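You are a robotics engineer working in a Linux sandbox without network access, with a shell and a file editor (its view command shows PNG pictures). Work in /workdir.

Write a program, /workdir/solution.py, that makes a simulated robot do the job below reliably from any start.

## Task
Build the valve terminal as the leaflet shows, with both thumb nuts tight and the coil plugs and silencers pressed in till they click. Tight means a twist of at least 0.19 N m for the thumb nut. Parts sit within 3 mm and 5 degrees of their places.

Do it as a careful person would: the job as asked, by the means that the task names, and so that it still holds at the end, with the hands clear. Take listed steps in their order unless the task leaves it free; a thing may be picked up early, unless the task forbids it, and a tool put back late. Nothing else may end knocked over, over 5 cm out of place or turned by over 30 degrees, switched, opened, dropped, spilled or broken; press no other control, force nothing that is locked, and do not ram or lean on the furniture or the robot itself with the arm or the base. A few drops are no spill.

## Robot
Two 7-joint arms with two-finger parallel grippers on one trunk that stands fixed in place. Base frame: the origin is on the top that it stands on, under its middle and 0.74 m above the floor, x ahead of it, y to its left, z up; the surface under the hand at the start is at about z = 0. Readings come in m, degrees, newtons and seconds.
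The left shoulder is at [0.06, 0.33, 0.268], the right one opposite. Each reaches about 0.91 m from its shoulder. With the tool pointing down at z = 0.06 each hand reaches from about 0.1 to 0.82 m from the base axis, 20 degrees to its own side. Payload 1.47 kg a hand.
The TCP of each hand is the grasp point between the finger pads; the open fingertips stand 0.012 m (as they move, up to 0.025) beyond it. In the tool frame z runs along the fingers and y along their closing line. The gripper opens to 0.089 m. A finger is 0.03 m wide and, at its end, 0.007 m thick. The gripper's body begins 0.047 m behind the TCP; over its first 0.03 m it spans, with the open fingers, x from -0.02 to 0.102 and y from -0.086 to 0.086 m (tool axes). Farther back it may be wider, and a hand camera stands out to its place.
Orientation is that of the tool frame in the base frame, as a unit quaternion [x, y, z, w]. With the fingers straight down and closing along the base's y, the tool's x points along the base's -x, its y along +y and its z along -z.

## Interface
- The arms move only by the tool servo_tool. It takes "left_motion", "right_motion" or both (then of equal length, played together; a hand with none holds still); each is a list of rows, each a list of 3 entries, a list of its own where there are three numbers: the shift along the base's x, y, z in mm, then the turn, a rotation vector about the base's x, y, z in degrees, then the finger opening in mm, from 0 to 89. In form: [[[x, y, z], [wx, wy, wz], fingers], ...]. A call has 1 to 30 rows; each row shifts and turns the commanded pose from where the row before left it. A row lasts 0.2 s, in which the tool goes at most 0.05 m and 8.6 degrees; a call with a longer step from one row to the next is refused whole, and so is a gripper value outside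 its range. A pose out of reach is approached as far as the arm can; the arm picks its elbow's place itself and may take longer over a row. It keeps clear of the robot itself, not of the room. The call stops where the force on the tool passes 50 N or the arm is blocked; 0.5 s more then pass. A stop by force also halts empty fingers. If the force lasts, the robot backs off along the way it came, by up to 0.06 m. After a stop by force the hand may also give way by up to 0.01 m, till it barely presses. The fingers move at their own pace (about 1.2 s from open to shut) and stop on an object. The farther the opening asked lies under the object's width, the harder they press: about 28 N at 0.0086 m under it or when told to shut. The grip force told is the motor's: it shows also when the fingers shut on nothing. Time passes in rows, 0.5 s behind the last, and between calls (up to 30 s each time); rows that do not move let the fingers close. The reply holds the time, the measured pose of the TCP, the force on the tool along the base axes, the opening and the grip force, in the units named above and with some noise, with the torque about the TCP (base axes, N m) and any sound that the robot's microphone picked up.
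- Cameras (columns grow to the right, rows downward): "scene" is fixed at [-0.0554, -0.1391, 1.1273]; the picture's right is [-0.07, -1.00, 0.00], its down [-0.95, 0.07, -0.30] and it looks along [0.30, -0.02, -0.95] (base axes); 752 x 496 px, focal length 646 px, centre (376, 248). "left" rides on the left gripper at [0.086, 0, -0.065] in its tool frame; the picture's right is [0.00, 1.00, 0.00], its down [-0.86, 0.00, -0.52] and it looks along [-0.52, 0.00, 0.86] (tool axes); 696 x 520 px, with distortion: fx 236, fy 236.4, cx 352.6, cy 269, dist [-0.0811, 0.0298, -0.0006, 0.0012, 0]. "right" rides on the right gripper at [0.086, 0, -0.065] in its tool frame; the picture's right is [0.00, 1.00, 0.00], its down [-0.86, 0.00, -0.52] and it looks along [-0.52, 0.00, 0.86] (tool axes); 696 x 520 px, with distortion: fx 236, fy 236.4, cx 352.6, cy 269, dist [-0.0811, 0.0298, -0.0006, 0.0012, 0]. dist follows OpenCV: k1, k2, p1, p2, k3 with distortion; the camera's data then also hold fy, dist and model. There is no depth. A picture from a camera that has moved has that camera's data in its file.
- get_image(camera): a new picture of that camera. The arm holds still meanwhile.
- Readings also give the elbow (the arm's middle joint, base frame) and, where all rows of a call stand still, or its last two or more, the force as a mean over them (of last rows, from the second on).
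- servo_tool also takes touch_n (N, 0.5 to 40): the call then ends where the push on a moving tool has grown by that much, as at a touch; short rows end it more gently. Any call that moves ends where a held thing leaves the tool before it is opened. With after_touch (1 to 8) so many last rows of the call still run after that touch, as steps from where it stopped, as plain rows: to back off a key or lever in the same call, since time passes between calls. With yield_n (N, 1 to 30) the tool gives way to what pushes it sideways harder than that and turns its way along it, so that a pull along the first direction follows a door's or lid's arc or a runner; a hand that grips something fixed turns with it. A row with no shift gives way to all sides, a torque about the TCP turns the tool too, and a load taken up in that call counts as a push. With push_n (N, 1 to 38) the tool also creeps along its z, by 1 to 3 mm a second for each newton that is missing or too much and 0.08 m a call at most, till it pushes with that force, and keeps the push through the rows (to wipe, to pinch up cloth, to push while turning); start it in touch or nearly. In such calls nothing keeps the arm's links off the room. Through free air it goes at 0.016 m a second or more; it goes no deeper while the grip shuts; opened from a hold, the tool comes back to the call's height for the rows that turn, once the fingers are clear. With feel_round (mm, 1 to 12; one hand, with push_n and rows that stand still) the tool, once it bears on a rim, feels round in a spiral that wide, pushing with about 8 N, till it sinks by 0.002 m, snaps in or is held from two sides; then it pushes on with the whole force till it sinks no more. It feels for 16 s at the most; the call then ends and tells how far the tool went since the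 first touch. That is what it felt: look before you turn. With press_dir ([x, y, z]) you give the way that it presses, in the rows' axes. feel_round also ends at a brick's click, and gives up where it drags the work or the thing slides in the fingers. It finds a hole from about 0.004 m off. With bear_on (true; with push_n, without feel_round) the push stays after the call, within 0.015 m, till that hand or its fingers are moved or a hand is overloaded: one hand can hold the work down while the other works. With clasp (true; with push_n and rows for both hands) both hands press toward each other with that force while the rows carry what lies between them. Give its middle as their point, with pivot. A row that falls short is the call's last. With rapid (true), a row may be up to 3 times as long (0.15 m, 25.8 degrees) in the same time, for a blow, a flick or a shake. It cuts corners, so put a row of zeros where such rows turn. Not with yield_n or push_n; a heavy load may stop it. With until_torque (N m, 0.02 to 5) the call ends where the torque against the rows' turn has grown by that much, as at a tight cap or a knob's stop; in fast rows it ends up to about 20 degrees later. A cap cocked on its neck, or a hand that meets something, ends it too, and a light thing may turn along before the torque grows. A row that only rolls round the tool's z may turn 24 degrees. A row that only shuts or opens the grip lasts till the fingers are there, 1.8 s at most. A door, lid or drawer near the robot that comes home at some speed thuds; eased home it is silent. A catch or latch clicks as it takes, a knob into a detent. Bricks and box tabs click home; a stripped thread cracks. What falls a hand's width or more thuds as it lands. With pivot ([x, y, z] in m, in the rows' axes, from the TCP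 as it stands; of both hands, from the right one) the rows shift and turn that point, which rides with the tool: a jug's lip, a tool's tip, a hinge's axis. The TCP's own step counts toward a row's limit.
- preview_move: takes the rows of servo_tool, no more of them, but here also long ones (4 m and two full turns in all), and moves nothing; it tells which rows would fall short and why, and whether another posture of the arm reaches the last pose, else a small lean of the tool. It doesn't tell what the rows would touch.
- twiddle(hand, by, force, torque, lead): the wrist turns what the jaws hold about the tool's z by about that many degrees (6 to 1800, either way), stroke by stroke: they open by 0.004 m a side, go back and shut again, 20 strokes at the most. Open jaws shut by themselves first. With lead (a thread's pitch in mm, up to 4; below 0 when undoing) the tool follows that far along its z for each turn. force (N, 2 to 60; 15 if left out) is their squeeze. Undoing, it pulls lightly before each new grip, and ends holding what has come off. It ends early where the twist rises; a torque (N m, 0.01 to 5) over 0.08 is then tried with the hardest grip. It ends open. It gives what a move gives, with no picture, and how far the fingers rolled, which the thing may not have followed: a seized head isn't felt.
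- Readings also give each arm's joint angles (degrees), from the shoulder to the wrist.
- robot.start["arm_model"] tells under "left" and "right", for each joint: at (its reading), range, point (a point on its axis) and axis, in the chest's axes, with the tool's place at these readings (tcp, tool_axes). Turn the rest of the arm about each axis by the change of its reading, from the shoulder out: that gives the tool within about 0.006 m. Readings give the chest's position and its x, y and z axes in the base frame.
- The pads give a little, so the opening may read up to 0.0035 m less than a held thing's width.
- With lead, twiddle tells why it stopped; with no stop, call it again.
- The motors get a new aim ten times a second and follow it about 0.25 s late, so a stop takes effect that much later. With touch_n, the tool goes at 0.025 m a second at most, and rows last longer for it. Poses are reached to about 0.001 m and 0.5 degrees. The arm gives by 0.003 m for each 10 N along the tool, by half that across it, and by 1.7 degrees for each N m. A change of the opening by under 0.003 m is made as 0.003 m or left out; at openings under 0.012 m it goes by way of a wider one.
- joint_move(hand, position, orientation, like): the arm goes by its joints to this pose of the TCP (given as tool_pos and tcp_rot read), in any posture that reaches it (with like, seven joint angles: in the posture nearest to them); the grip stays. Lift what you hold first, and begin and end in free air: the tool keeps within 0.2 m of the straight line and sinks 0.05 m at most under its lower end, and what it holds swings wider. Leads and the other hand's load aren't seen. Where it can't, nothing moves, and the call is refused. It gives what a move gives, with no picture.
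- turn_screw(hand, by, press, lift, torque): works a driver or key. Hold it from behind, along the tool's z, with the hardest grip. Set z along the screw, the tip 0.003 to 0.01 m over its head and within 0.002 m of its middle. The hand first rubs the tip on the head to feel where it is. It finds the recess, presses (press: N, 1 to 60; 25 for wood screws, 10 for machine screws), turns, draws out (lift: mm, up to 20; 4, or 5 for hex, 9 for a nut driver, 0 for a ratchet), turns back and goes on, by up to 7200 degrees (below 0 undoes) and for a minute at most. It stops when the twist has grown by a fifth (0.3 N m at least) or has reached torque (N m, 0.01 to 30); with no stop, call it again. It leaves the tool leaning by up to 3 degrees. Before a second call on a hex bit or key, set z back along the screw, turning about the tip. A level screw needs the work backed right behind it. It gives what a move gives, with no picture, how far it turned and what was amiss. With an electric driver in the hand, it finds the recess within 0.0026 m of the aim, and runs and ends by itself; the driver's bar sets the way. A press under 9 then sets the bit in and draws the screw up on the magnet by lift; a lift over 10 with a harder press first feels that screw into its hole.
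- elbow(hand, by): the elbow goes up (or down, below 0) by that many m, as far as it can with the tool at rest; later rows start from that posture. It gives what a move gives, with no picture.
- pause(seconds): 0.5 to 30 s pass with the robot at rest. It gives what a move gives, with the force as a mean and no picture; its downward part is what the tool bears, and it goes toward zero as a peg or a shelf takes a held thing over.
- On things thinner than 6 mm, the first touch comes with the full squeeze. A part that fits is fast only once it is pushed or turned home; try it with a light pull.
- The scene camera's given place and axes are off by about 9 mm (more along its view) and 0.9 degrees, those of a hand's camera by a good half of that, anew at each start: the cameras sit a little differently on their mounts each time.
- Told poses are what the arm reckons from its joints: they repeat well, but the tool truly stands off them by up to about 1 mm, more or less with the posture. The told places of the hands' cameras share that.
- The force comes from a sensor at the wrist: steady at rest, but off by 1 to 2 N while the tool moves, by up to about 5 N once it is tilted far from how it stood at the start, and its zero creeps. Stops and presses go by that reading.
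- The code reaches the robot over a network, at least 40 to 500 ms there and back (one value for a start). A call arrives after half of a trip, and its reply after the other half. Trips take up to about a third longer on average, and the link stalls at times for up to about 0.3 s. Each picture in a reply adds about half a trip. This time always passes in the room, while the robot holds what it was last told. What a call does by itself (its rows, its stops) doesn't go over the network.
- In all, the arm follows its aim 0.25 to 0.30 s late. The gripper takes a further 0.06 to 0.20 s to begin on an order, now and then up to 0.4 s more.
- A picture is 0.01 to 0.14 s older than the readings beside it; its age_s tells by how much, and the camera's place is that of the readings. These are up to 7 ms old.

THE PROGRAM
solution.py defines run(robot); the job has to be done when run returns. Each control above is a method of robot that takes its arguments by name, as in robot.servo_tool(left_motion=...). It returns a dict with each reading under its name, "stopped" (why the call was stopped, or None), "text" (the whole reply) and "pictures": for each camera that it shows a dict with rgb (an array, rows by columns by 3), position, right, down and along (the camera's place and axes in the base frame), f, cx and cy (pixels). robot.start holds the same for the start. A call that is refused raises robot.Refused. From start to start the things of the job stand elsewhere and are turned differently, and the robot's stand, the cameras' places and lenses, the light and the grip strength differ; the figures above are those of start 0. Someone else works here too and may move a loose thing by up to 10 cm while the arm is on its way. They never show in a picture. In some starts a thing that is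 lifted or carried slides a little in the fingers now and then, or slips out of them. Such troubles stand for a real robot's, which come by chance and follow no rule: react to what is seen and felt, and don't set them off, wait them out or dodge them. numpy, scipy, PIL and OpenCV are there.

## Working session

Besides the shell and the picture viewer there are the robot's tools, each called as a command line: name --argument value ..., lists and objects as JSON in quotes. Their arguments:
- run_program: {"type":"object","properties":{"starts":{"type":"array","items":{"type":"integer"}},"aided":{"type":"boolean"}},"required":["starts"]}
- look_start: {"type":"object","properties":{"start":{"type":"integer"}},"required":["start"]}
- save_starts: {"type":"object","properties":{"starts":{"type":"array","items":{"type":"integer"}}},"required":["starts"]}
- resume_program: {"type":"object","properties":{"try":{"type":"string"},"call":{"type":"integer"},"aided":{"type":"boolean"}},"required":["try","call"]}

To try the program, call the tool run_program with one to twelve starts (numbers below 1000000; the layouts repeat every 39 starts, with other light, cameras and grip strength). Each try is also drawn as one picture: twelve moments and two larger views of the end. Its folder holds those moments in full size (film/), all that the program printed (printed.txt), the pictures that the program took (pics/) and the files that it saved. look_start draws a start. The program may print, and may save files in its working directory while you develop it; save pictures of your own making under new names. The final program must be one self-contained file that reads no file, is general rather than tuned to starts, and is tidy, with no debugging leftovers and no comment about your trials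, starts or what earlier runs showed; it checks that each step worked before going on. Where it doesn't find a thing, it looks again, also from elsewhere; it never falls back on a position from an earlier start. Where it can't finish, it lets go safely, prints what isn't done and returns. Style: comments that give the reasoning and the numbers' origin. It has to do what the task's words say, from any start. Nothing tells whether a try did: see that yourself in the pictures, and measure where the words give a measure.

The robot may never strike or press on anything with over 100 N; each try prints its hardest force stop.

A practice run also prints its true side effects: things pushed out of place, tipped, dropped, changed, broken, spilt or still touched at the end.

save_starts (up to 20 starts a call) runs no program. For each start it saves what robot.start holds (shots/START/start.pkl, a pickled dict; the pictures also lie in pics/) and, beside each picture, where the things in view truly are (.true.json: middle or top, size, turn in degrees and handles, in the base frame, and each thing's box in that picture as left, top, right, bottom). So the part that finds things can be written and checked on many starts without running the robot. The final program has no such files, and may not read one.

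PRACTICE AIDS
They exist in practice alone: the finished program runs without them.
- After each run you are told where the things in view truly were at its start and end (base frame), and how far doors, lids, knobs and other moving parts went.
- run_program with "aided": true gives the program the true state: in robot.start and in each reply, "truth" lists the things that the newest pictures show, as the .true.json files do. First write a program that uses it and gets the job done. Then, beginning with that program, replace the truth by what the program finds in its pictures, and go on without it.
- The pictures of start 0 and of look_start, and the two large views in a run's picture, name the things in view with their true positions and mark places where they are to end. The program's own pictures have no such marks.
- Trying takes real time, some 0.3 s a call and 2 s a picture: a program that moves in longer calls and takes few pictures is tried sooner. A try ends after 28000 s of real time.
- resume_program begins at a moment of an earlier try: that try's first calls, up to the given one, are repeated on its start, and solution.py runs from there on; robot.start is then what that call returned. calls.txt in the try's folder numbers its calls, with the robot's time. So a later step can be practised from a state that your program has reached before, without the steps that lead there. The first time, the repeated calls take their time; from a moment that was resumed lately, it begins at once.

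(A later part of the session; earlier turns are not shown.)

```bash
cd /workdir; ls; wc -l src/*.py; cat dev/dbg.py; ps aux | head -30; tail -30 /tmp/ps.txt
```

```text
build.py
dev
lg.sh
mont.py
pics
runs
shots
solution.py
src
start0
v
    90 src/00_head.py
   200 src/10_shapes.py
    58 src/20_parts.py
   138 src/30_robot.py
   146 src/40_vision.py
   116 src/45_evidence.py
   236 src/50_motion.py
    92 src/55_grasps.py
   150 src/60_plans.py
    83 src/65_manifold.py
    59 src/68_reading.py
   197 src/70_lookout.py
   162 src/80_handling.py
   212 src/90_job.py
  1939 total
import pickle, os, time, traceback
np.set_printoptions(suppress=True, precision=2, linewidth=250)
LOG = open('log.txt', 'w')
def log(*a): print(*a, file=LOG, flush=True)
SKIP = ('left_', 'right_', 'chest', 't:', 'left joints', 'right joints')
G = dict(n=0, pics=0, truth=[], job=None, t0=time.time())
_call = Rig.call
def _logged(self, control, **a):
    try: r = _call(self, control, **a)
    except self.robot.Refused as e:
        G['n'] += 1; log('   REFUSED', control, e, np.round(a.get('like', 0))); raise
    G['n'] += 1
    if r.get('truth') is not None and r.get('pictures'): G['truth'] = r['truth']
    keys = {k: v for k, v in r.items() if not k.startswith(SKIP) and k not in ('text', 'pictures', 'truth', 't', 'stopped', 'taken')}
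    side = a.get('hand') or a.get('camera') or ('left' if 'left_motion' in a else 'right')
    arm = self.arms[side == 'right']
    opts = {k: v for k, v in a.items() if not k.endswith('_motion') and k not in ('position', 'orientation', 'like', 'hand', 'camera', 'press_dir')}
    extra = 'dq %.1f' % np.abs(arm.joints - a['like']).max() if control == 'joint_move' else ''
    if control == 'get_image':
        G['pics'] += 1; job = G['job']; P = dict(r['pictures'][side]); P['rgb'] = cv2.imencode('.png', np.asarray(P['rgb'], np.uint8))[1]
        h = job.hands.hold
        pickle.dump(dict(P=P, truth=r.get('truth'), state={k: v for k, v in self.arms[0].readings.items() if k not in ('pictures', 'truth', 'text', 'arm_model')},
                         things=[(t.kind.name, t.pose, t.fitted, t.sharpness, t.trust) for t in job.bench.things], fitted=list(job.fitted), n=G['n'],
                         hold=h and (h.thing.kind.name, h.pose, h.move.grasp)), open('%03d_%s.pkl' % (G['pics'], side[0]), 'wb'))
        log('  #%d PIC %03d_%s' % (G['n'], G['pics'], side[0]), 'by', traceback.extract_stack()[-3].name); return r
    log('  #%d %.0fs %s %s' % (G['n'], self.arms[0].readings['t'], control[:5], side[0]), opts or '', arm.tool[:3, 3].round(1), 'F', arm.force, 'w %.1f' % arm.opening, 'q', arm.joints.round().astype(int), (r.get('stopped') or '')[:110], keys or '', extra)
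    return r
Rig.call = _logged
def wrap(cls, name, after=None, before=None):
    old = getattr(cls, name)
    def new(self, *a, **k):
        b = before(self, *a, **k) if before else None
        r = old(self, *a, **k)
        if after: after(self, r, b, *a, **k)
        return r
    setattr(cls, name, new)
def truth_near(c, d=20): return [(u['name'][-6:], (1000 * np.array(u['centre']) - c).round(1), u['yaw'], u['tilt']) for u in G['truth'] if length(1000 * np.array(u['centre']) - c) < d]
def _begun(self, *a):
    b = self.bench; pickle.dump((b.manifold, [x.camera.mount for x in b.rig.arms]), open('cal.pkl', 'wb')); pickle.dump(self.sheets, open('sheets.pkl', 'wb'))
    log('BEGUN M', b.manifold[:2, 3], round(heading(b.manifold), 1), len(self.sightings), 'tent', self.sheets[0][0][:2, 3], [difference(x.camera.told_mount, x.camera.mount) for x in b.rig.arms])
wrap(Lookout, 'begin', _begun)
def _obs(self, r, b, arm, view):
    old, t0 = b; now = self.bench.things
    f = lambda t: '%s(%.0f,%.0f,%.0f|%.0f s%.1f t%.1f)' % (t.kind.name.replace('silencer holder', 'holder')[:5], *t.middle, heading(t.pose), t.sharpness, t.trust)
    log('   obs %d things %.1fs' % (len(now), time.time() - t0), ' '.join('-' + f(t) for t in old if t not in now and not any(length(u.middle - t.middle) < 8 and u.kind is t.kind for u in now)), ' '.join('+' + f(t) for t in now if t not in old))
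wrap(Lookout, 'observe', _obs, lambda self, *a: (list(self.bench.things), time.time()))
wrap(Lookout, 'search', None, lambda self: log('SEARCH'))
wrap(Lookout, 'inspect', None, lambda self, t: log('INSPECT', t.kind.name, t.middle))
wrap(Hands, 'pick', None, lambda self, t, m: log('PICK', t.kind.name, t.middle.round(), m.arm.side, 'fits' if m.fits else 'STAGE to %s' % m.place.pose[:3, 3].round(), 'cost %.0f %.0f %.0f' % (m.grasp.cost, m.pick.cost, m.place.cost), 'real %.0f' % (time.time() - G['t0'])))
def _held(self, r, b, thing, move):
    tm = shift(*self.shape.middle); log('   hold vs plan', difference(inverse(move.grasp.tool) @ tm, self.pose @ tm))
wrap(Hold, '__init__', _held)
def _meas(self, r, b, view):
    tm = shift(*self.shape.middle); log('   measure %.2f' % r, difference(b @ tm, self.pose @ tm), 'truth', truth_near(apply(view.tool @ self.pose, self.shape.middle)))
wrap(Hold, 'measure', _meas, lambda self, v: self.pose)
wrap(Job, 'manifold_in', lambda self, r, b, arm, view, step, *a: log('   manifold', difference(self.bench.manifold @ step.place, r @ step.place)))
wrap(Job, 'seat', lambda self, r, b, step, arm, tool: log('SEAT', step.name, r, 'from', b, 'to', difference(tool, arm.tool)), lambda self, step, arm, tool: difference(tool, arm.tool))
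wrap(Job, 'locate', lambda self, r, b, step, arm, thing: log('   locate %.1f' % r, truth_near(apply(self.bench.manifold @ step.place, step.kind.shape.middle))))
_refine = refine
def refine(view, thing, cover, prior):
    p = thing.middle; r = _refine(view, thing, cover, prior)
    if prior is not ON_TABLE: log('   low %.2f' % r, thing.middle - p, 'truth', truth_near(thing.middle))
    return r
_print = print
def print(*a, **k):
    if 'file' not in k: log('SAY', *a)
    _print(*a, **k)
wrap(Job, '__init__', lambda self, r, b, robot: (G.update(job=self), pickle.dump(robot.start, open('start.pkl', 'wb'))))
_run = run
def run(robot):
    try: _run(robot)
    except Exception: log(traceback.format_exc()); raise
    finally: print('real %.0f cpu %.0f sim %.0f calls %d pics %d fitted %d' % (time.time() - G['t0'], time.process_time(), G['job'].rig.arms[0].readings['t'], G['n'], G['pics'], len(G['job'].fitted)))
USER       PID %CPU %MEM    VSZ   RSS TTY      STAT START   TIME COMMAND
root         1  0.3  0.3  65656 13596 ?        S<Ll 00:48   0:37 /process_api --firecracker-init --addr 0.0.0.0:2024 --max-ws-buffer-size 32768 --block-local-connections --log-vsock-port 5002 --control-vsock-port 5001 --listen-vsock-port 2024 --tcp-readiness-only --auth-required
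root         2  0.0  0.0      0     0 ?        S    00:48   0:00 [kthreadd]
root         3  0.0  0.0      0     0 ?        S    00:48   0:00 [pool_workqueue_release]
root         4  0.0  0.0      0     0 ?        I<   00:48   0:00 [kworker/R-rcu_gp]
root         5  0.0  0.0      0     0 ?        I<   00:48   0:00 [kworker/R-sync_wq]
root         6  0.0  0.0      0     0 ?        I<   00:48   0:00 [kworker/R-kvfree_rcu_reclaim]
root         7  0.0  0.0      0     0 ?        I<   00:48   0:00 [kworker/R-slub_flushwq]
root         8  0.0  0.0      0     0 ?        I<   00:48   0:00 [kworker/R-netns]
root        10  0.0  0.0      0     0 ?        I<   00:48   0:00 [kworker/0:0H-kblockd]
root        13  0.0  0.0      0     0 ?        I<   00:48   0:00 [kworker/R-mm_percpu_wq]
root        14  0.0  0.0      0     0 ?        S    00:48   0:00 [ksoftirqd/0]
root        15  0.0  0.0      0     0 ?        I    00:48   0:00 [rcu_preempt]
root        16  0.0  0.0      0     0 ?        S    00:48   0:00 [rcu_exp_par_gp_kthread_worker/0]
root        17  0.0  0.0      0     0 ?        S    00:48   0:00 [rcu_exp_gp_kthread_worker]
root        18  0.0  0.0      0     0 ?        S    00:48   0:00 [migration/0]
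root        19  0.0  0.0      0     0 ?        I<   00:48   0:00 [kworker/R-vmap_drain]
root        20  0.0  0.0      0     0 ?        I<   00:48   0:00 [kworker/R-vmap_drain_helpers]
root        21  0.0  0.0      0     0 ?        S    00:48   0:00 [cpuhp/0]
root        22  0.0  0.0      0     0 ?        S    00:48   0:00 [cpuhp/1]
root        23  0.0  0.0      0     0 ?        S    00:48   0:00 [migration/1]
root        24  0.0  0.0      0     0 ?        S    00:48   0:00 [ksoftirqd/1]
root        26  0.0  0.0      0     0 ?        I<   00:48   0:00 [kworker/1:0H-kblockd]
root        27  0.0  0.0      0     0 ?        S    00:48   0:00 [kdevtmpfs]
root        28  0.0  0.0      0     0 ?        I<   00:48   0:00 [kworker/R-inet_frag_wq]
root        29  0.0  0.0      0     0 ?        I    00:48   0:00 [rcu_tasks_kthread]
root        30  0.0  0.0      0     0 ?        I    00:48   0:00 [rcu_tasks_rude_kthread]
root        31  0.0  0.0      0     0 ?        I<   00:48   0:00 [kworker/R-cgroup_pidlist_destroy]
root        32  0.0  0.0      0     0 ?        S    00:48   0:00 [kauditd]
root        33  0.0  0.0      0     0 ?        S<   00:48   0:00 [pr/ttyS0]
03:31:32 17092 0.5 python3.13 13528 0.3 process_api 3976 0.0 ps
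03:31:53 17092 0.5 python3.13 13528 0.3 process_api 3996 0.0 ps
03:32:13 81616 37.7 python3.13 81508 45.8 python3.13 81432 36.5 python3.13
03:32:33 139252 24.8 python3.13 133724 21.0 python3.13 133664 21.6 python3.13
03:32:53 147748 19.6 python3.13 147632 20.7 python3.13 147564 20.6 python3.13
03:33:13 169908 15.6 python3.13 152012 15.3 python3.13 147580 14.3 python3.13
03:33:33 179992 20.9 python3.13 179148 18.9 python3.13 160344 15.1 python3.13
03:33:53 184952 25.5 python3.13 181824 26.9 python3.13 180620 28.2 python3.13
03:34:13 17092 0.5 python3.13 14268 0.3 process_api 4224 0.0 sh
03:34:33 17092 0.5 python3.13 13608 0.3 process_api 3988 0.0 ps
```

```bash
cd /workdir; cat src/00_head.py src/10_shapes.py src/20_parts.py
```

```text
"""Builds the valve terminal of the leaflet with two arms and their hand cameras.

Lengths are millimetres, angles degrees, forces newtons; a pose is a 4 x 4 matrix.
"""
import copy
import functools
import itertools
from collections import namedtuple

import cv2
import numpy as np
from scipy.optimize import least_squares
from scipy.sparse.csgraph import dijkstra
from scipy.spatial.transform import Rotation

X, Y, Z = np.eye(3)


class Setback(Exception):
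    """A step did not work out; the caller may look again and try anew."""


# ---------------------------------------------------------------- poses

def shift(x=0.0, y=0.0, z=0.0):
    pose = np.eye(4)
    pose[:3, 3] = x, y, z
    return pose


def turn(vector):
    """The rotation about a vector by as many degrees as it is long."""
    pose = np.eye(4)
    pose[:3, :3] = cv2.Rodrigues(np.radians(np.asarray(vector, float)))[0]
    return pose


def frame(x, y, z, origin):
    """The pose with these axes, made exactly square."""
    u, _, v = np.linalg.svd(np.column_stack([x, y, z]))
    pose = shift(*origin)
    pose[:3, :3] = u @ v
    return pose


def inverse(pose):
    back = np.eye(4)
    back[:3, :3] = pose[:3, :3].T
    back[:3, 3] = -pose[:3, 3] @ pose[:3, :3]
    return back


def apply(pose, points):
    """Points (n x 3) moved by one pose, or by each of a stack of poses."""
    points = np.asarray(points, float)
    if points.ndim == 1:
        return pose[..., :3, :3] @ points + pose[..., :3, 3]
    return points @ np.swapaxes(pose[..., :3, :3], -1, -2) + pose[..., None, :3, 3]


def difference(start, end):
    """The shift and the rotation vector, in base axes, from one pose to another."""
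    spin = Rotation.from_matrix(end[..., :3, :3] @ np.swapaxes(start[..., :3, :3], -1, -2))
    return np.concatenate([end[..., :3, 3] - start[..., :3, 3], spin.as_rotvec(degrees=True)], -1)


def moved(pose, step):
    """The pose after a step as difference() gives it."""
    result = turn(step[3:]) @ pose
    result[:3, 3] = pose[:3, 3] + step[:3]
    return result


def raised(pose, height):
    return shift(z=height) @ pose


def length(vectors):
    return np.linalg.norm(vectors, axis=-1)


def unit(vectors):
    return vectors / np.maximum(length(vectors), 1e-9)[..., None]


def heading(pose):
    """The angle of a pose's x axis about the vertical."""
    return np.degrees(np.arctan2(pose[1, 0], pose[0, 0]))


# ---------------------------------------------------------------- colours and shapes

# Each material as the hand cameras show it, measured against the table so that light and camera drop out.
# Shade and glare change how bright and how saturated it looks, but not its hue. The columns are:
# hue, its scatter; log brightness and saturation in deep shade, and in glare; the saturation's scatter.
PALETTE = {"table": (39, 0.013, -0.60, 0.18, 0.22, 0.12, 0.020), "light": (39, 0.020, -0.80, 0.14, 0.50, -0.01, 0.035),
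           "dark": (40, 0.025, -1.40, 0.13, 0.00, 0.00, 0.050), "black": (30, 0.040, -1.80, 0.14, -0.70, 0.00, 0.065),
           "brass": (42, 0.040, -1.00, 0.62, 0.50, 0.34, 0.120), "brown": (29, 0.020, -1.00, 0.68, -0.35, 0.48, 0.075),
           "orange": (23, 0.022, -1.20, 0.86, -0.05, 0.70, 0.130), "red": (-3, 0.060, -1.40, 1.10, -0.05, 0.85, 0.270),
           "blue": (-140, 0.040, -1.30, 0.60, -0.10, 0.65, 0.230), "glint": (55, 0.050, 0.25, 0.20, 0.70, 0.05, 0.150)}

# A box, or an upright rod, with rounded edges. Without a colour it only hides things and is in the way.
Solid = namedtuple("Solid", "is_rod centre half colour rounding")


def box(xs, ys, zs, colour=None, rounding=0.0):
    low, high = np.sort([xs, ys, zs]).T.astype(float)
    return Solid(False, (low + high) / 2, (high - low) / 2, colour, rounding)


def rod(x, y, radius, zs, colour=None, rounding=0.0):
    return box((x - radius, x + radius), (y - radius, y + radius), zs, colour, rounding)._replace(is_rod=True)


def spheres_in(solid, radius):
    """Spheres (x, y, z, r) of at most this radius that fill a solid."""
    radius = min(radius, solid.half.min())
    reach = solid.half - radius
    lines = [np.linspace(-a, a, int(np.ceil(2 * a / (1.4 * radius) - 1e-6)) + 1) for a in reach]
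    centres = np.array(list(itertools.product(*lines)))
    if solid.is_rod:
        centres[:, :2] *= np.minimum(1, reach[0] / np.maximum(length(centres[:, :2]), 1e-9))[:, None]
    return np.column_stack([centres + solid.centre, np.full(len(centres), radius)])


def carry(pose, spheres):
    """Spheres moved by one pose or by each of a stack of poses."""
    centres = apply(pose, spheres[:, :3])
    return np.concatenate([centres, np.broadcast_to(spheres[:, 3:], centres.shape[:-1] + (1,))], -1)


class Obstacles:
    """Posed solids, kept in arrays for distances and lines of sight."""

    def __init__(self, posed):
        posed = list(posed)
        self.into = np.array([inverse(pose @ shift(*s.centre)) for pose, s in posed]).reshape(-1, 4, 4)
        self.centre = np.array([apply(pose, s.centre) for pose, s in posed]).reshape(-1, 3)
        self.half = np.array([s.half for _, s in posed]).reshape(-1, 3)
        self.is_rod = np.array([s.is_rod for _, s in posed], bool)
        self.extent = np.einsum("mji,mj->mi", np.abs(self.into[:, :3, :3]), self.half)

    def clearance(self, spheres, most=40.0):
        """For each set of spheres (... x n x 4), its least distance from any solid, capped at most."""
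        flat = spheres.reshape(-1, 4)
        least = np.full(len(flat), most)
        low, high = flat[:, :3] - flat[:, 3:] - most, flat[:, :3] + flat[:, 3:] + most
        near = ((self.centre + self.extent > low.min(0)) & (self.centre - self.extent < high.max(0))).all(1)
        for k in np.flatnonzero(near):
            rows = np.flatnonzero(((high > self.centre[k] - self.extent[k])
                                   & (low < self.centre[k] + self.extent[k])).all(1))
            local = np.abs(apply(self.into[k], flat[rows, :3]))
            if self.is_rod[k]:
                local = np.column_stack([length(local[:, :2]), local[:, 2]])
            beyond = local - self.half[k, 3 - local.shape[1]:]
            distance = length(np.maximum(beyond, 0)) + np.minimum(beyond.max(1), 0) - flat[rows, 3]
            least[rows] = np.minimum(least[rows], distance)
        return least.reshape(spheres.shape[:-1]).min(-1)

    def cast(self, eye, rays, grown=0.0, owners=-1):
        """How far each ray from the eye goes till it meets a solid (taken larger by grown) other than its owner, and which."""
        depth, struck = np.full(len(rays), np.inf), np.full(len(rays), -1)
        to_centre, radius = self.centre - eye, length(self.half + abs(grown))
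        least = np.sqrt(np.maximum((to_centre ** 2).sum(1) - radius ** 2, 0)) - 1e9 * (length(to_centre) < radius)
        near = to_centre @ rays.T > least[:, None]
        for k in np.flatnonzero(near.any(1) & (self.half + grown > 0).all(1)):
            rows = np.flatnonzero(near[k] & (owners != k))
            start, half = apply(self.into[k], eye), self.half[k] + grown
            way = self.into[k, :3, :3] @ rays[rows].T + 1e-12
            first, second = (-half - start)[:, None] / way, (half - start)[:, None] / way
            enter, leave = np.minimum(first, second).max(0), np.maximum(first, second).min(0)
            if self.is_rod[k]:
                square = (way[:2] ** 2).sum(0)
                middle = -(start[:2] @ way[:2]) / square
                root = np.sqrt(np.maximum(middle ** 2 - (start[:2] @ start[:2] - half[0] ** 2) / square, 0))
                enter, leave = np.maximum(enter, middle - root), np.minimum(leave, middle + root)
            nearer = (enter < leave) & (leave > 0) & (enter < depth[rows])
            depth[rows[nearer]], struck[rows[nearer]] = enter[nearer], k
        return depth, struck

    def hide(self, eye, points, grown=0.0, owners=-1):
        """Which points lie behind a solid, seen from the eye."""
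        return self.cast(eye, unit(points - eye), grown, owners)[0] < length(points - eye) - 0.3


def steps_along(half, spacing):
    """Even steps from -half to half, none at the very ends."""
    count = max(1, round(2 * half / spacing)) if half > 0 else 0
    return (np.arange(count) + 0.5) * 2 * half / max(count, 1) - half


def lattice(count):
    """Points spread evenly, and in no rows, over the square from -1 to 1."""
    order = np.arange(max(1, round(count))) + 0.5
    return 2 * np.column_stack([order / len(order), order * 0.618034 % 1]) - 1


def spoke(angle):
    return np.array([np.cos(angle), np.sin(angle), 0.0])


def edge_samples(solid, spacing):
    """Rows of a point on an edge and the normals of the two faces that meet there."""
    centre, half = solid.centre, solid.half
    clear = half - solid.rounding - 0.8  # the blur rounds off corners
    if solid.is_rod:  # its side counts as many narrow faces, so that two of their edges outline it
        radius, facet = half[0], np.pi / 24
        rims = [np.r_[centre + radius * spoke(a) + end * half[2] * Z, spoke(a), end * Z]
                for end in (-1, 1) for a in steps_along(np.pi, spacing / radius)]
        return rims + [np.r_[centre + radius * spoke(a) + t * Z, spoke(a - facet), spoke(a + facet)]
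                       for a in steps_along(np.pi, 2 * facet) for t in steps_along(clear[2], spacing)]
    return [np.r_[centre + half * (first * a + second * b) + t * c, first * a, second * b]
            for a, b, c in ((X, Y, Z), (Y, Z, X), (Z, X, Y)) for first, second in itertools.product((-1, 1), repeat=2)
            for t in steps_along(clear @ c, spacing)]


def face_samples(solid, patch):
    """Rows of a point on a face and the face's normal times the area, about one patch, that the point stands for."""
    centre, half = solid.centre, solid.half
    if solid.is_rod:
        radius, side, end = half[0], 4 * np.pi * half[0] * half[2], np.pi * half[0] ** 2
        round_it, on_it = lattice(side / patch), lattice(end / patch)
        rows = [np.r_[centre + radius * spoke(np.pi * v) + u * half[2] * Z, spoke(np.pi * v) * side / len(round_it)]
                for u, v in round_it]
        return rows + [np.r_[centre + radius * np.sqrt((u + 1) / 2) * spoke(np.pi * v) + way * half[2] * Z,
                             way * Z * end / len(on_it)] for way in (-1, 1) for u, v in on_it]
    rows = []
    for a, b, c in ((X, Y, Z), (Y, Z, X), (Z, X, Y)):
        area = 4 * (half @ a) * (half @ b)
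        points = lattice(area / patch)
        rows += [np.r_[centre + half * (u * a + v * b + way * c), way * c * area / len(points)]
                 for way in (-1, 1) for u, v in points]
    return rows


BEARINGS = np.array([np.sqrt(1 - u * u) * spoke(np.pi * v) + u * Z for u, v in lattice(120)])  # all round a sphere


class Shape:
    """A rigid thing made of solids, with points along its edges and over its faces for matching pictures."""

    def __init__(self, name, solids, spacing=1.0):
        self.name, self.solids = name, solids
        low = np.min([s.centre - s.half for s in solids], 0)
        high = np.max([s.centre + s.half for s in solids], 0)
        self.bounds = box(*zip(low, high))
        self.middle = self.bounds.centre
        self.own = Obstacles((np.eye(4), s) for s in solids)
        painted = [(index, solid) for index, solid in enumerate(solids) if solid.colour]

        edges = np.array([np.append(row, index) for index, solid in painted for row in edge_samples(solid, spacing)])
        self.edge_points, self.edge_sides = edges[:, :3], edges[:, 3:9].reshape(-1, 2, 3)
        self.edge_solid = edges[:, 9].astype(int)
        is_corner = (self.edge_sides[:, 0] * self.edge_sides[:, 1]).sum(1) < 0.5
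        self.edge_rounding = np.array([solid.rounding for solid in solids])[self.edge_solid] * is_corner

        patch = sum(8 * solid.half @ np.roll(solid.half, 1) for _, solid in painted) / 450  # about that many points in all
        faces = [(row, list(PALETTE).index(solid.colour)) for _, solid in painted for row in face_samples(solid, patch)]
        rows, self.face_colours = map(np.array, zip(*faces))
        self.face_points, self.face_areas = rows[:, :3], rows[:, 3:]

    def around(self, point, radius):
        """The same shape with only its edges near a point, which becomes its middle."""
        near, keep = copy.copy(self), length(self.edge_points - point) < radius
        for name in ("edge_points", "edge_sides", "edge_solid", "edge_rounding"):
            setattr(near, name, getattr(self, name)[keep])
        near.middle = point
        return near

    def _unhidden(self):
        lifted = self.face_points + 0.2 * unit(self.face_areas)
        return np.array([~self.own.hide(self.middle + 2000 * way, lifted) | (self.face_areas @ way < 0) for way in BEARINGS])

    def facing(self, eyes):
        """For some eyes in the shape's frame: each face point's area times the eye's height over its face; 0 if hidden."""
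        over = eyes @ self.face_areas.T - (self.face_points * self.face_areas).sum(1)
        return over.clip(0) * self._unhidden[((eyes - self.middle) @ BEARINGS.T).argmax(1)]

    def outline(self, eye):
        """The visible outline of each solid from an eye in the shape's frame: points, outward ways, solids."""
        facing = (self.edge_sides @ eye - np.einsum("nsi,ni->ns", self.edge_sides, self.edge_points)) > 0
        rows = np.flatnonzero(facing[:, 0] != facing[:, 1])
        points, sides = self.edge_points[rows], self.edge_sides[rows]
        outward = unit(np.cross(np.cross(sides[:, 0], sides[:, 1]), points - eye))
        outward *= np.sign((outward * sides.sum(1)).sum(1))[:, None]
        points = points + self.edge_rounding[rows, None] * (outward - sides.sum(1))
        seen = ~np.any([self.own.hide(eye, points + aside * outward - unit(points - eye), -0.05, self.edge_solid[rows])
                        for aside in (-0.3, 0.7)], 0)
        return points[seen], outward[seen], self.edge_solid[rows][seen], np.cross(sides[:, 0], sides[:, 1])[seen]
# ---------------------------------------------------------------- the kit, as measured in close pictures

# The manifold's frame: origin on the table under its middle, x from station 1 to 5, y to the back.
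DECK = 30.0
STATIONS = [-72.0, -36.0, 0.0, 36.0, 72.0]
STUDS = [(-121.8, -11.9), (121.8, -11.9)]
PORTS = [(-155.0, 18.0), (155.0, 18.0)]
SLEEVE_TOP, STUD_TOP, PORT_TOP = 59.0, 81.0, 46.4

GASKETS = Shape("gaskets", [box((x - 10.3, x + 10.3), (-26.3, 26.3), (DECK, DECK + 0.15), "black") for x in STATIONS], spacing=2.0)
MANIFOLD = Shape("manifold", [
    box((-188.2, 188.2), (-45, 45), (0, 5), "dark", 0.6),
    box((-170, 170), (-34, 34), (5, DECK), "light", 1.6),
    *GASKETS.solids,
    *[rod(x, y, 2.5, (DECK, DECK + 6)) for x in STATIONS for y in (-19.5, 19.5)],
    *[rod(x, y, 5.0, (DECK, SLEEVE_TOP)) for x, y in STUDS],
    *[rod(x, y, 3.0, (SLEEVE_TOP, STUD_TOP)) for x, y in STUDS],
    *[rod(x, y, 8.0, (DECK, PORT_TOP - 4)) for x, y in PORTS],
    *[rod(x, y, 8.0, (PORT_TOP - 4, PORT_TOP), "blue", 0.5) for x, y in PORTS],
    *[box((x - 1, x + 11), (-53, -33), (10, 24)) for x in STATIONS]], spacing=2.0)

# Each part's frame stands as the part does when fitted, with the origin under its middle.
COIL_Y, COIL_TOP, SPIGOT_TOP = 16.0, 52.0, 59.2


def valve(name, colour):
    return Shape(name, [
        box((-10.9, 10.9), (-26.8, 26.8), (0, 30), colour, 0.8),
        box((-10.7, 10.7), (COIL_Y - 10.7, COIL_Y + 10.7), (30, COIL_TOP), "black", 1.5),
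        box((-4.3, 4.3), (COIL_Y - 4.3, COIL_Y + 4.3), (COIL_TOP, SPIGOT_TOP), "brass", 1.0)])


WHITE_VALVE, BLUE_VALVE = valve("white valve", "light"), valve("blue valve", "blue")
BLOCK = Shape("blanking block", [box((-10.9, 10.9), (-26.8, 26.8), (0, 30), "black", 0.8)])
BAR = Shape("clamp bar", [box((-132.8, 132.8), (-6.9, 6.9), (0, 10), "red", 0.5),
                          *[rod(x, 0, 3.6, (10, 10.1), "red") for x, _ in STUDS]], spacing=1.5)
NUT = Shape("thumb nut", [rod(0, 0, 12.3, (5.2, 17), "brass", 0.5), rod(0, 0, 7, (0, 5.2), "brass"),
                          rod(0, 0, 3, (17, 17.1), "black"), rod(0, 0, 3, (-0.1, 0), "black")])
PLUG = Shape("coil plug", [box((-8.85, 8.85), (-8.85, 8.85), (0, 21.9), "orange", 0.6), rod(0, 0, 5.2, (21.9, 27), "black", 0.8)])
STEM = 13.7
SILENCER = Shape("silencer", [rod(0, 0, 2.9, (0, STEM), "light", 0.8), rod(0, 0, 8.4, (STEM, 20.4), "light", 0.3),
                              rod(0, 0, 7.7, (20.4, 35), "brown", 0.3), rod(0, 0, 7.2, (35, 49.5), "brown", 1.5)])
HOLDER = Shape("silencer holder", [box((-45, 45), (-16, 16), (0, 18), "dark", 0.5)], spacing=1.5)


def leaflet(pose, grown=0.0):
    """The leaflet, which stands like a tent with a floor, as posed solids."""
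    sheet = box((-210 - grown, 210 + grown), (-grown, 1 + 3 * grown), (0, 282 + grown))
    floor = box((-210 - grown, 210 + grown), (-99.5, 99.5), (0, 1))
    return [(pose, floor)] + [(pose @ turn(side * Z) @ shift(y=-99.5) @ turn(-20 * X), sheet) for side in (0, 180)]


# The work place round the manifold: the table's top, the wall behind it, and the side tables with what stands on them.
TABLE = box((-615, 615), (-380, 415), (-30, 0), "table")
SURROUNDINGS = [box((-1500, 1500), (415, 700), (0, 1500)),
                box((-1500, -650), (-600, 415), (0, 300)), box((650, 1500), (-600, 415), (0, 300))]
# The leaflet stands like a tent about 260 behind the manifold, turned by up to 15 degrees; till it is found, this is kept free.
LEAFLET_ZONE = [(shift(y=100) @ turn(-20 * X), box((-370, 370), (0, 40), (0, 285))), (np.eye(4), box((-370, 370), (200, 415), (0, 268)))]
```

```bash
cd /workdir; pkill -f "ps.txt" ; cat src/30_robot.py src/40_vision.py src/45_evidence.py
```

```text
# ---------------------------------------------------------------- the robot's body

DOWN = np.diag([-1.0, 1.0, -1.0, 1.0])  # fingers down, the camera on the robot's side
WIDEST = 89.0
FINGER_HALF = 15.0


def tip_reach(opening):
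    """How far the fingertips stand beyond the TCP: they swing on 55 mm links, 12 mm out when open, 25 at most."""
    return np.sqrt(55.0 ** 2 - (opening / 2 - 9.0) ** 2) - 29.8


def finger_solids(opening):
    """Both fingers with their knuckles in the tool frame, each with the sphere size that models it."""
    tip, inner = tip_reach(opening), opening / 2
    pieces = [(FINGER_HALF, 0, 7, -16, 0, 3.5), (FINGER_HALF + 1, 0, 13, -42, -16, 6.5),
              (18, 0, 20, -60, -40, 10), (12, 15, 50, -76, -52, 12)]
    return [(box((-wide, wide), (side * (inner + near), side * (inner + far)), (tip + back, tip + front)), radius)
            for side in (-1, 1) for wide, near, far, back, front, radius in pieces]


# The gripper's body and wrist, its camera with the stalk, and the box on its other side.
HAND_BODY = np.vstack([
    spheres_in(box((-24, 24), (-58, 58), (-100, -47)), 22), spheres_in(box((-35, 35), (-52, 52), (-160, -90)), 35),
    spheres_in(rod(0, 0, 44, (-280, -130)), 44), spheres_in(box((68, 106), (-19, 19), (-88, -47)), 15),
    [[45, 0, -115, 14], [65, 0, -100, 14]], spheres_in(box((-62, -28), (-24, 24), (-124, -74)), 14)])


HAND_HULL = np.array([[0, 0, -10, 62], [0, 0, -95, 75], [86, 0, -68, 34]], float)  # all of it, roughly


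@functools.lru_cache
def hand_spheres(opening):
    corners = [(x, side * (opening / 2 + y), tip_reach(opening), 0)
               for x in (-FINGER_HALF, FINGER_HALF) for side in (-1, 1) for y in (0, 7)]
    return np.vstack([spheres_in(solid, radius) for solid, radius in finger_solids(opening)] + [corners, HAND_BODY])


# The trunk: its round foot, the bracket on it, and the room that its mast takes up.
TRUNK = [rod(0, 0, 50, (0, 70)), box((-105, 62), (-32, 32), (55, 100)), box((-330, -20), (-45, 45), (90, 900))]


class Chain:
    """One arm's kinematics, from the model that the robot tells."""

    def __init__(self, model, chest):
        self.rest = np.array(model["at"])
        self.low, self.high = np.array(model["range"]).T
        self.points = apply(chest, 1000 * np.array(model["point"]))
        self.axes = unit(np.array(model["axis"]) @ chest[:3, :3].T)
        self.tool = chest @ frame(*model["tool_axes"], 1000 * np.array(model["tcp"]))
        self.cross = np.cross(np.eye(3), self.axes[:, None])
        self.shoulder = self.points[0]
        x, y, z = self.shoulder
        self.column = [rod(x, y, 66, (0, 16)), rod(x, y, 54, (0, z)), rod(x, y, 72, (z - 55, z + 55)),
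                       box((x - 115, x), (y - 25, y + 25), (0, 50))]

    def links(self, joints):
        """How each of the seven links has moved from its told rest, for a stack of postures."""
        angle = np.radians(joints - self.rest)[..., None, None]
        each = np.zeros(joints.shape + (4, 4))
        each[..., :3, :3] = np.eye(3) + np.sin(angle) * self.cross + (1 - np.cos(angle)) * (self.cross @ self.cross)
        each[..., :3, 3] = self.points - (each[..., :3, :3] @ self.points[..., None])[..., 0]
        each[..., 3, 3] = 1
        for k in range(1, 7):
            each[:, k] = each[:, k - 1] @ each[:, k]
        return each

    def joint_places(self, links):
        return (links[..., :3, :3] @ self.points[..., None])[..., 0] + links[..., :3, 3]

    def tool_poses(self, joints):
        return self.links(joints)[:, 6] @ self.tool

    def solve(self, targets, joints, steps, easing=0):
        """Damped least squares from a stack of postures; also tells which of them got there.

        In the first few steps, as many as easing says, the elbow swings to take joints away from their ends.
        """
        lever = 250.0  # mm that count as much as a radian
        for step in range(steps + 1):
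            links = self.links(joints)
            tool = links[:, 6] @ self.tool
            error = difference(tool, np.broadcast_to(targets, tool.shape))
            arrived = (length(error[:, :3]) < 0.3) & (length(error[:, 3:]) < 0.1)
            if step == steps or (arrived.all() and step >= easing):
                return joints, arrived
            error[:, 3:] = np.radians(error[:, 3:]) * lever
            axes = (links[..., :3, :3] @ self.axes[..., None])[..., 0]
            slope = np.concatenate([np.cross(axes, tool[:, None, :3, 3] - self.joint_places(links)), axes * lever], -1)
            normal = np.swapaxes(slope, 1, 2) @ slope + 60.0 * np.eye(6)
            wish = 0.7 * np.radians(np.clip(joints, self.low + 30, self.high - 30) - joints)[..., None] * (step < easing)
            change = np.degrees(wish + slope @ np.linalg.solve(normal, error[..., None] - np.swapaxes(slope, 1, 2) @ wish))[..., 0]
            joints = joints + change * np.minimum(1, 35 / np.maximum(np.abs(change).max(1), 1e-9))[:, None]

    def postures(self, target):
        """Postures all round the elbow's circle that reach a pose, with the wrist bent either way."""
        way = target[:3, 3] - self.shoulder
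        bearing = np.degrees(np.arctan2(way[1], way[0]))
        sense = np.sign(self.axes[0, 2])  # the two arms count their roll joints in opposite senses
        seeds = np.array([[sense * (bearing + swing), -20 - 0.5 * abs(swing), -sense * swing, 135, roll, bend, 0.0]
                          for swing in (-85, -65, -45, -25, -10, 0, 10, 25, 45, 65, 85)
                          for roll, bend in ((-sense * swing, 70), (90, 60), (-90, 60), (180 + sense * swing, -30))])
        tools = self.tool_poses(seeds)
        flange = (self.links(seeds)[:, 6, :3, :3] @ self.axes[6] * tools[:, :3, 2]).sum(1)
        seeds[:, 6] = flange * np.degrees(np.arctan2(tools[:, :3, 1] @ target[:3, 0], tools[:, :3, 0] @ target[:3, 0]))
        joints, arrived = self.solve(target, seeds, 22)
        joints = joints[arrived]
        twin = joints.copy()  # the shoulder reaches the same place bent the other way
        twin[:, [0, 2]] += 180
        twin[:, 1] *= -1
        middle = (self.low + self.high) / 2
        joints = (np.vstack([joints, twin]) - middle + 180) % 360 - 180 + middle
        cramped = joints[np.abs(self.slack(joints)) < 25]
        if len(cramped):
            eased, arrived = self.solve(target, cramped, 12, easing=8)
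            joints = np.vstack([joints, eased[arrived]])
        return joints[self.slack(joints) > 0]

    def slack(self, joints):
        """How far the joint nearest to the end of its range is from it."""
        return np.minimum(joints - self.low, self.high - joints).min(-1)

    def elbow_lean(self, joints):
        """By how many degrees the arm's plane leans from the upright."""
        places = self.joint_places(self.links(joints))
        normal = unit(np.cross(places[:, 3] - self.shoulder, places[:, 5] - self.shoulder))
        return np.degrees(np.arcsin(normal[:, 2]))

    def arm_spheres(self, joints):
        """Spheres round the links, from the upper arm (first five) by the forearm to the wrist (last three)."""
        places = self.joint_places(self.links(joints))
        layout = [(1, 2, 0.45, 62), (1, 2, 0.7, 62), (2, 3, 0.0, 65), (2, 3, 1.0, 85), (3, 4, 0.25, 75),
                  (3, 4, 0.5, 65), (3, 4, 0.75, 65), (3, 4, 1.0, 72)]
        return np.stack([np.column_stack([places[:, a] + part * (places[:, b] - places[:, a]), np.full(len(places), r)])
                         for a, b, part, r in layout], 1)


# ---------------------------------------------------------------- pictures

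class Camera:
    """A hand camera: its lens, and where it sits on the hand, as told and as measured."""

    def __init__(self, picture, tool):
        self.focal = np.array([picture["f"], picture.get("fy", picture["f"])])
        self.centre = np.array([picture["cx"], picture["cy"]]) - 0.5  # told from the first pixel's corner
        self.distortion = np.array(picture.get("dist", np.zeros(5)), float)
        self.told_mount = inverse(tool) @ self.told_pose(picture)
        self.mount = self.told_mount.copy()
        self.size = columns, rows = np.array(np.shape(picture["rgb"])[1::-1])
        self.coarse_rays = self.rays(np.stack(np.meshgrid(np.arange(0.5, columns, 2), np.arange(0.5, rows, 2)), -1))
        self.table_colour = None

    @staticmethod
    def told_pose(picture):
        return frame(picture["right"], picture["down"], picture["along"], 1000 * np.array(picture["position"]))

    def pixels(self, points):
        """Where points in the camera's frame show; those far outside the lens's field go far outside the picture."""
        k1, k2, p1, p2, k3 = self.distortion.tolist()
        depth = np.maximum(points[..., 2], 1e-3)
        x, y = np.clip(points[..., 0] / depth, -3, 3), np.clip(points[..., 1] / depth, -3, 3)
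        r2 = x * x + y * y
        radial = 1 + r2 * (k1 + r2 * (k2 + r2 * k3))
        bent = [x * radial + 2 * p1 * x * y + p2 * (r2 + 2 * x * x), y * radial + p1 * (r2 + 2 * y * y) + 2 * p2 * x * y]
        return np.stack(bent, -1) * self.focal + self.centre

    def shows(self, pixels, border=3):
        return ((pixels >= border) & (pixels < self.size - 1 - border)).all(-1)

    def rays(self, pixels):
        flat = ((np.asarray(pixels, float) - self.centre) / self.focal).reshape(-1, 1, 2)
        straight = cv2.undistortPointsIter(flat, np.eye(3), self.distortion, None, None, (cv2.TERM_CRITERIA_COUNT, 20, 0))
        return unit(np.column_stack([straight[:, 0], np.ones(len(flat))]))


class View:
    """One picture, with the pose and the opening of the hand that took it."""

    def __init__(self, camera, picture, opening):
        self.camera, self.opening = camera, opening
        self.tool = camera.told_pose(picture) @ inverse(camera.told_mount)
        self.rgb = cv2.GaussianBlur(np.asarray(picture["rgb"], np.float32), (0, 0), 0.6)
        self.shows, self.size = camera.shows, camera.size

    @property
    def pose(self):
        return self.tool @ self.camera.mount

    @property
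    def eye(self):
        return self.pose[:3, 3]

    def pixels(self, points):
        return self.camera.pixels(apply(inverse(self.pose), points))

    def scale(self, point):
        """Pixels per mm at a point."""
        return self.camera.focal[0] / length(point - self.eye)

    def sample(self, image, pixels):
        """The image's values at pixels (rows x columns x 2)."""
        return cv2.remap(image, pixels.astype(np.float32), None, cv2.INTER_LINEAR, borderMode=cv2.BORDER_REPLICATE)


# Where the picture's edges lie from a shape's outline: for each outline point its miss in pixels,
# how the outline moves when the point does (pixels per mm, base axes), and a weight of 0 to 1.
Match = namedtuple("Match", "points slopes misses weights solids")


def match_edges(view, shape, pose, cover, reach):
    """Looks across the outline, up to reach pixels either way, for the step in colour that belongs to it."""
    points, outward, solids, along = shape.outline(apply(inverse(pose), view.eye))
    points, outward, along = apply(pose, points), outward @ pose[:3, :3].T, unit(along) @ pose[:3, :3].T
    pixels = view.pixels(points)
    keep = view.shows(pixels)
    keep[keep] = ~cover.hide(view.eye, points[keep] - 2 * unit(points[keep] - view.eye), 0.6)
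    points, outward, along, solids, pixels = points[keep], outward[keep], along[keep], solids[keep], pixels[keep]
    if not len(points):
        return Match(points, points, np.zeros(0), np.zeros(0), solids)
    motion = np.stack([(view.pixels(points + 0.05 * axis) - pixels) / 0.05 for axis in (X, Y, Z)], -1)
    tangent = unit((motion @ along[..., None])[..., 0])
    normal = tangent[:, ::-1] * (1, -1)
    normal *= np.sign((normal * (motion @ outward[..., None])[..., 0]).sum(1))[:, None]

    offsets = np.arange(-np.ceil(reach) - 1, np.ceil(reach) + 1.25, 0.5)
    across = pixels[:, None] + offsets[:, None] * normal[:, None]
    profile = sum(view.sample(view.rgb, across + side * tangent[:, None]) for side in (-0.8, 0, 0.8)) / 3
    step = length(profile[:, 2:] - profile[:, :-2])
    before, strength, after = step[:, :-2], step[:, 1:-1], step[:, 2:]
    # Grain makes steps of 2 to 3 grey levels a pixel; beyond 10 an edge is as sure as it gets.
    merit = (strength >= before) * (strength > after) * strength / (strength + 10)
    merit = merit * np.exp(-0.5 * (offsets[2:-2] / (0.7 * reach)) ** 2)
    rows, best = np.arange(len(points)), merit.argmax(1)
    a, b, c = before[rows, best], strength[rows, best], after[rows, best]
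    misses = offsets[2:-2][best] + 0.25 * np.clip((a - c) / np.minimum(a - 2 * b + c, -1e-6), -1, 1)
    weights = (merit[rows, best] > 0) * np.clip((b - 3) / 9, 0, 1)
    return Match(points, (normal[:, None] @ motion)[:, 0], misses, weights, solids)


def normal_equations(match, pivot, reach):
    """Robust least-squares terms for a shift (mm) and a turn (degrees) of the matched points about a pivot."""
    slopes = np.hstack([match.slopes, np.radians(np.cross(match.points - pivot, match.slopes))])
    # Neighbouring points share their errors, so each counts as if it were good to a pixel only.
    weights = match.weights / (1 + (match.misses / (0.3 * reach)) ** 2) ** 2
    return slopes.T @ (slopes * weights[:, None]), slopes.T @ (weights * match.misses)


def stiffness(spread, axes=np.eye(4)):
    """The information that says: off by about spread (three shifts, three turns) along and about these axes."""
    both = np.kron(np.eye(2), axes[:3, :3])
    return both @ np.diag(1 / np.square(spread, dtype=float)) @ both.T


def fit_pose(shape, pose, sights, prior, reaches=(4, 3, 2, 2, 1.5, 1.5), expected=None):
    """Moves a pose till the outline lies on the edges in all sights, each a view with what covers the thing there.

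    The prior holds the thing's middle near the expected pose, or near the first guess.
    """
    to_middle = shift(*shape.middle)
    middle, anchor = pose @ to_middle, (pose if expected is None else expected) @ to_middle
    for reach in reaches:
        hessian, pull = prior.copy(), prior @ difference(middle, anchor)
        for view, cover in sights:
            match = match_edges(view, shape, middle @ inverse(to_middle), cover, reach)
            more_hessian, more_pull = normal_equations(match, middle[:3, 3], reach)
            hessian, pull = hessian + more_hessian, pull + more_pull
        middle = moved(middle, np.linalg.solve(hessian, pull))
    return middle @ inverse(to_middle)




def support(view, shape, pose, cover):
    """The share of a shape's visible outline that lies on edges in the picture."""
    match = match_edges(view, shape, pose, cover, 2)
    slack = 0.6 + 0.25 * view.scale(apply(pose, shape.middle))  # grain, and what the shape is off by
    return (match.weights * (np.abs(match.misses) < slack)).sum() / max(len(match.misses), 10)


def best_fit(view, shape, guesses, cover, prior):
    """Of the fits from several first guesses, the one with the most support, and that support."""
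    poses = [fit_pose(shape, guess, [(view, cover)], prior, (5, 4, 3, 2, 1.5, 1.5)) for guess in guesses]
    return max(((pose, support(view, shape, pose, cover)) for pose in poses), key=lambda fit: fit[1])
# ---------------------------------------------------------------- telling things by their colours

SHADES = np.array(list(PALETTE.values()), np.float32)
TABLE_TOP, LIGHT, BRASS, GLINT = (list(PALETTE).index(name) for name in ("table", "light", "brass", "glint"))
STRAY = 1.5  # the density of colours that belong to no material, such as a blurred edge's; the materials' peak at 10 to 900
FARTHEST = 560.0  # from there a plug is seven pixels wide

# How a picture bears out a pose: the fit of its colours from -1 to 1, the share of it that shows,
# and how sharply it is seen (pixels per mm, marked down if partly hidden).
Appraisal = namedtuple("Appraisal", "fit share sharpness")


def density(tones, colours):
    """How common these tones (two chroma axes and log brightness) are on these materials."""
    hue, hue_scatter, dim, dim_saturation, bright, bright_saturation, scatter = np.moveaxis(SHADES[colours], -1, 0)
    cosine, sine = np.cos(np.radians(hue)), np.sin(np.radians(hue))
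    u, v, light = np.moveaxis(tones, -1, 0)
    within = np.clip(light, dim, bright)
    saturation = dim_saturation + (within - dim) * ((bright_saturation - dim_saturation) / (bright - dim))
    off = (((v * cosine - u * sine) / hue_scatter) ** 2 + ((u * cosine + v * sine - saturation) / scatter) ** 2
           + ((light - within) / 0.12) ** 2)
    return (1 + off / 6) ** -5 / (2 * np.pi * hue_scatter * scatter * (bright - dim))


class Evidence:
    """A picture read against the known scene, which is drawn at half size: how far off each pixel is, and how well explained."""

    def __init__(self, view, posed):
        self.view, self.posed, self.masks = view, [], {}
        self.rays = view.camera.coarse_rays @ view.pose[:3, :3].T
        self.shape = tuple(view.size[::-1] // 2)
        self.depth, self.colours = np.full(self.shape, np.inf), np.full(self.shape, -1)
        self.paint(posed)
        small = cv2.resize(view.rgb, self.shape[::-1], interpolation=cv2.INTER_AREA)
        table = small[(self.colours == TABLE_TOP) & (self.depth < 600)]
        if len(table) > 4000 or view.camera.table_colour is None:
            view.camera.table_colour = np.median(table if len(table) else small.reshape(-1, 3), axis=0)
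        # Against a true grey, the table's beige has 7 % more red and 13 % less blue than green.
        rgb = (view.rgb + 6) * (np.float32([1.07, 1, 0.87]) / (view.camera.table_colour + 6))
        light = rgb.mean(2, keepdims=True)
        self.tones = np.dstack([rgb / light @ np.float32([[0.816, 0], [-0.408, 0.707], [-0.408, -0.707]]), np.log(light)])
        self.coarse_tones = cv2.resize(self.tones, self.shape[::-1], interpolation=cv2.INTER_AREA)

    def paint(self, posed):
        """Draws more solids into the known scene."""
        self.posed += posed
        depth, struck = Obstacles(posed).cast(self.view.eye, self.rays)
        colours = np.array([list(PALETTE).index(solid.colour) if solid.colour else -1 for _, solid in posed] + [-1])
        nearer = depth.reshape(self.shape) < self.depth
        self.depth[nearer], self.colours[nearer] = depth.reshape(self.shape)[nearer], colours[struck].reshape(self.shape)[nearer]

    @staticmethod
    def gain(tones, colours, known):
        """From -1 to 1, how much better a material explains a tone than the known one; 0 where none is known."""
        new, old = density(tones, colours), density(tones, known)
        new = new + 0.5 * density(tones, GLINT) * (colours == BRASS)  # brass mirrors the lamp
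        return (new - old - 0.3 * STRAY) / (new + old + STRAY) * (known >= 0)

    def weigh(self, shape, poses):
        """For a stack of a shape's poses, in pixels: what each explains, what of it can be judged, and all of it."""
        relative = (inverse(self.view.pose) @ poses).astype(np.float32)
        facing = shape.facing(-(relative[:, None, :3, 3] @ relative[:, :3, :3])[:, 0])
        which, sample = np.nonzero(facing)
        points = apply(relative, shape.face_points)[which, sample].astype(np.float32)
        pixels, ranges = self.view.camera.pixels(points), length(points)
        column, row = np.clip(pixels + 0.5, 0, self.view.size - 1).astype(int).T
        known = self.colours[row // 2, column // 2]
        judged = self.view.shows(pixels) & (ranges < self.depth[row // 2, column // 2] + 4) & (known >= 0)
        areas = facing[which, sample] * self.view.camera.focal[0] ** 2 / ranges ** 3
        gains = self.gain(self.tones[row, column], shape.face_colours[sample], known)
        return [np.bincount(which, areas * share, len(poses)) for share in (judged * gains, judged, 1)]

    def appraise(self, shape, pose):
        explained, judged, whole = (area[0] for area in self.weigh(shape, pose[None]))
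        share = judged / max(whole, 1)
        return Appraisal(explained / max(judged, 1), share, self.view.scale(apply(pose, shape.middle)) * share ** 2)

    def patches(self, colours):
        """The patches on the table that one of these materials explains far better, each as its area and its pixels."""
        table = (self.colours == TABLE_TOP) & (self.depth < FARTHEST)
        # Round each known outline lies a fringe of blur, and of what the drawing misses.
        table = cv2.erode(table.astype(np.uint8), np.ones((3, 3))) > 0
        if colours not in self.masks:
            self.masks[colours] = np.zeros(self.shape, np.uint8)
            gains = [self.gain(self.coarse_tones[table], list(PALETTE).index(colour), TABLE_TOP) for colour in colours]
            self.masks[colours][table] = np.max(gains, 0) > 0.5
        labels = cv2.connectedComponents(cv2.morphologyEx(self.masks[colours] * table, cv2.MORPH_OPEN, np.ones((2, 2))))[1].ravel()
        camera = self.view.camera
        sides = 2 * self.depth.ravel().clip(0, FARTHEST) * camera.coarse_rays[:, 2] ** 1.5 / camera.focal[0]
        return [(area, np.flatnonzero(labels == k)) for k, area in enumerate(np.bincount(labels, sides ** 2)) if k and area > 50]


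def planar(values):
    """A stack of poses from rows of x, y and a turn about z."""
    poses = np.tile(np.eye(4), (len(values), 1, 1))
    cosine, sine = np.cos(np.radians(values[:, 2])), np.sin(np.radians(values[:, 2]))
    poses[:, :2, 3], poses[:, 0, 0], poses[:, 0, 1], poses[:, 1, 0], poses[:, 1, 1] = values[:, :2], cosine, -sine, sine, cosine
    return poses


def climb(merit, values, half, steps=(3, 2.2, 1.7, 1.2, 0.9, 0.7), flips=False):
    """Breeds rows of x, y and turn towards the highest merit, for a shape of these half sizes; gives the best row and its merit."""
    chance = np.random.default_rng(0)
    merits, spread = merit(values), np.r_[np.sqrt(half[:2] / half[:2].min()), 60 / length(half)]
    for step in steps:
        best = np.argsort(-merits)[:12]
        parents, (first, second, third) = values[best], chance.integers(len(best), size=(3, 70))
        # The difference of two good rows points along the ridge that they lie on; a flip tries the shape's other ways round.
        between = parents[second] - parents[third]
        between[:, 2] = (between[:, 2] + 45) % 90 - 45
        children = parents[first // 2] + between * chance.random((70, 1))
        children += (planar(children)[:, :3, :3] @ chance.normal(0, step * spread, (70, 3))[..., None])[..., 0]
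        if flips:
            children[:9] = np.repeat(parents[:3], 3, 0) + np.tile([90, 180, 270], 3)[:, None] * Z
        values, merits = np.vstack([parents, children]), np.append(merits[best], merit(children))
    return values[merits.argmax()], merits.max()
```

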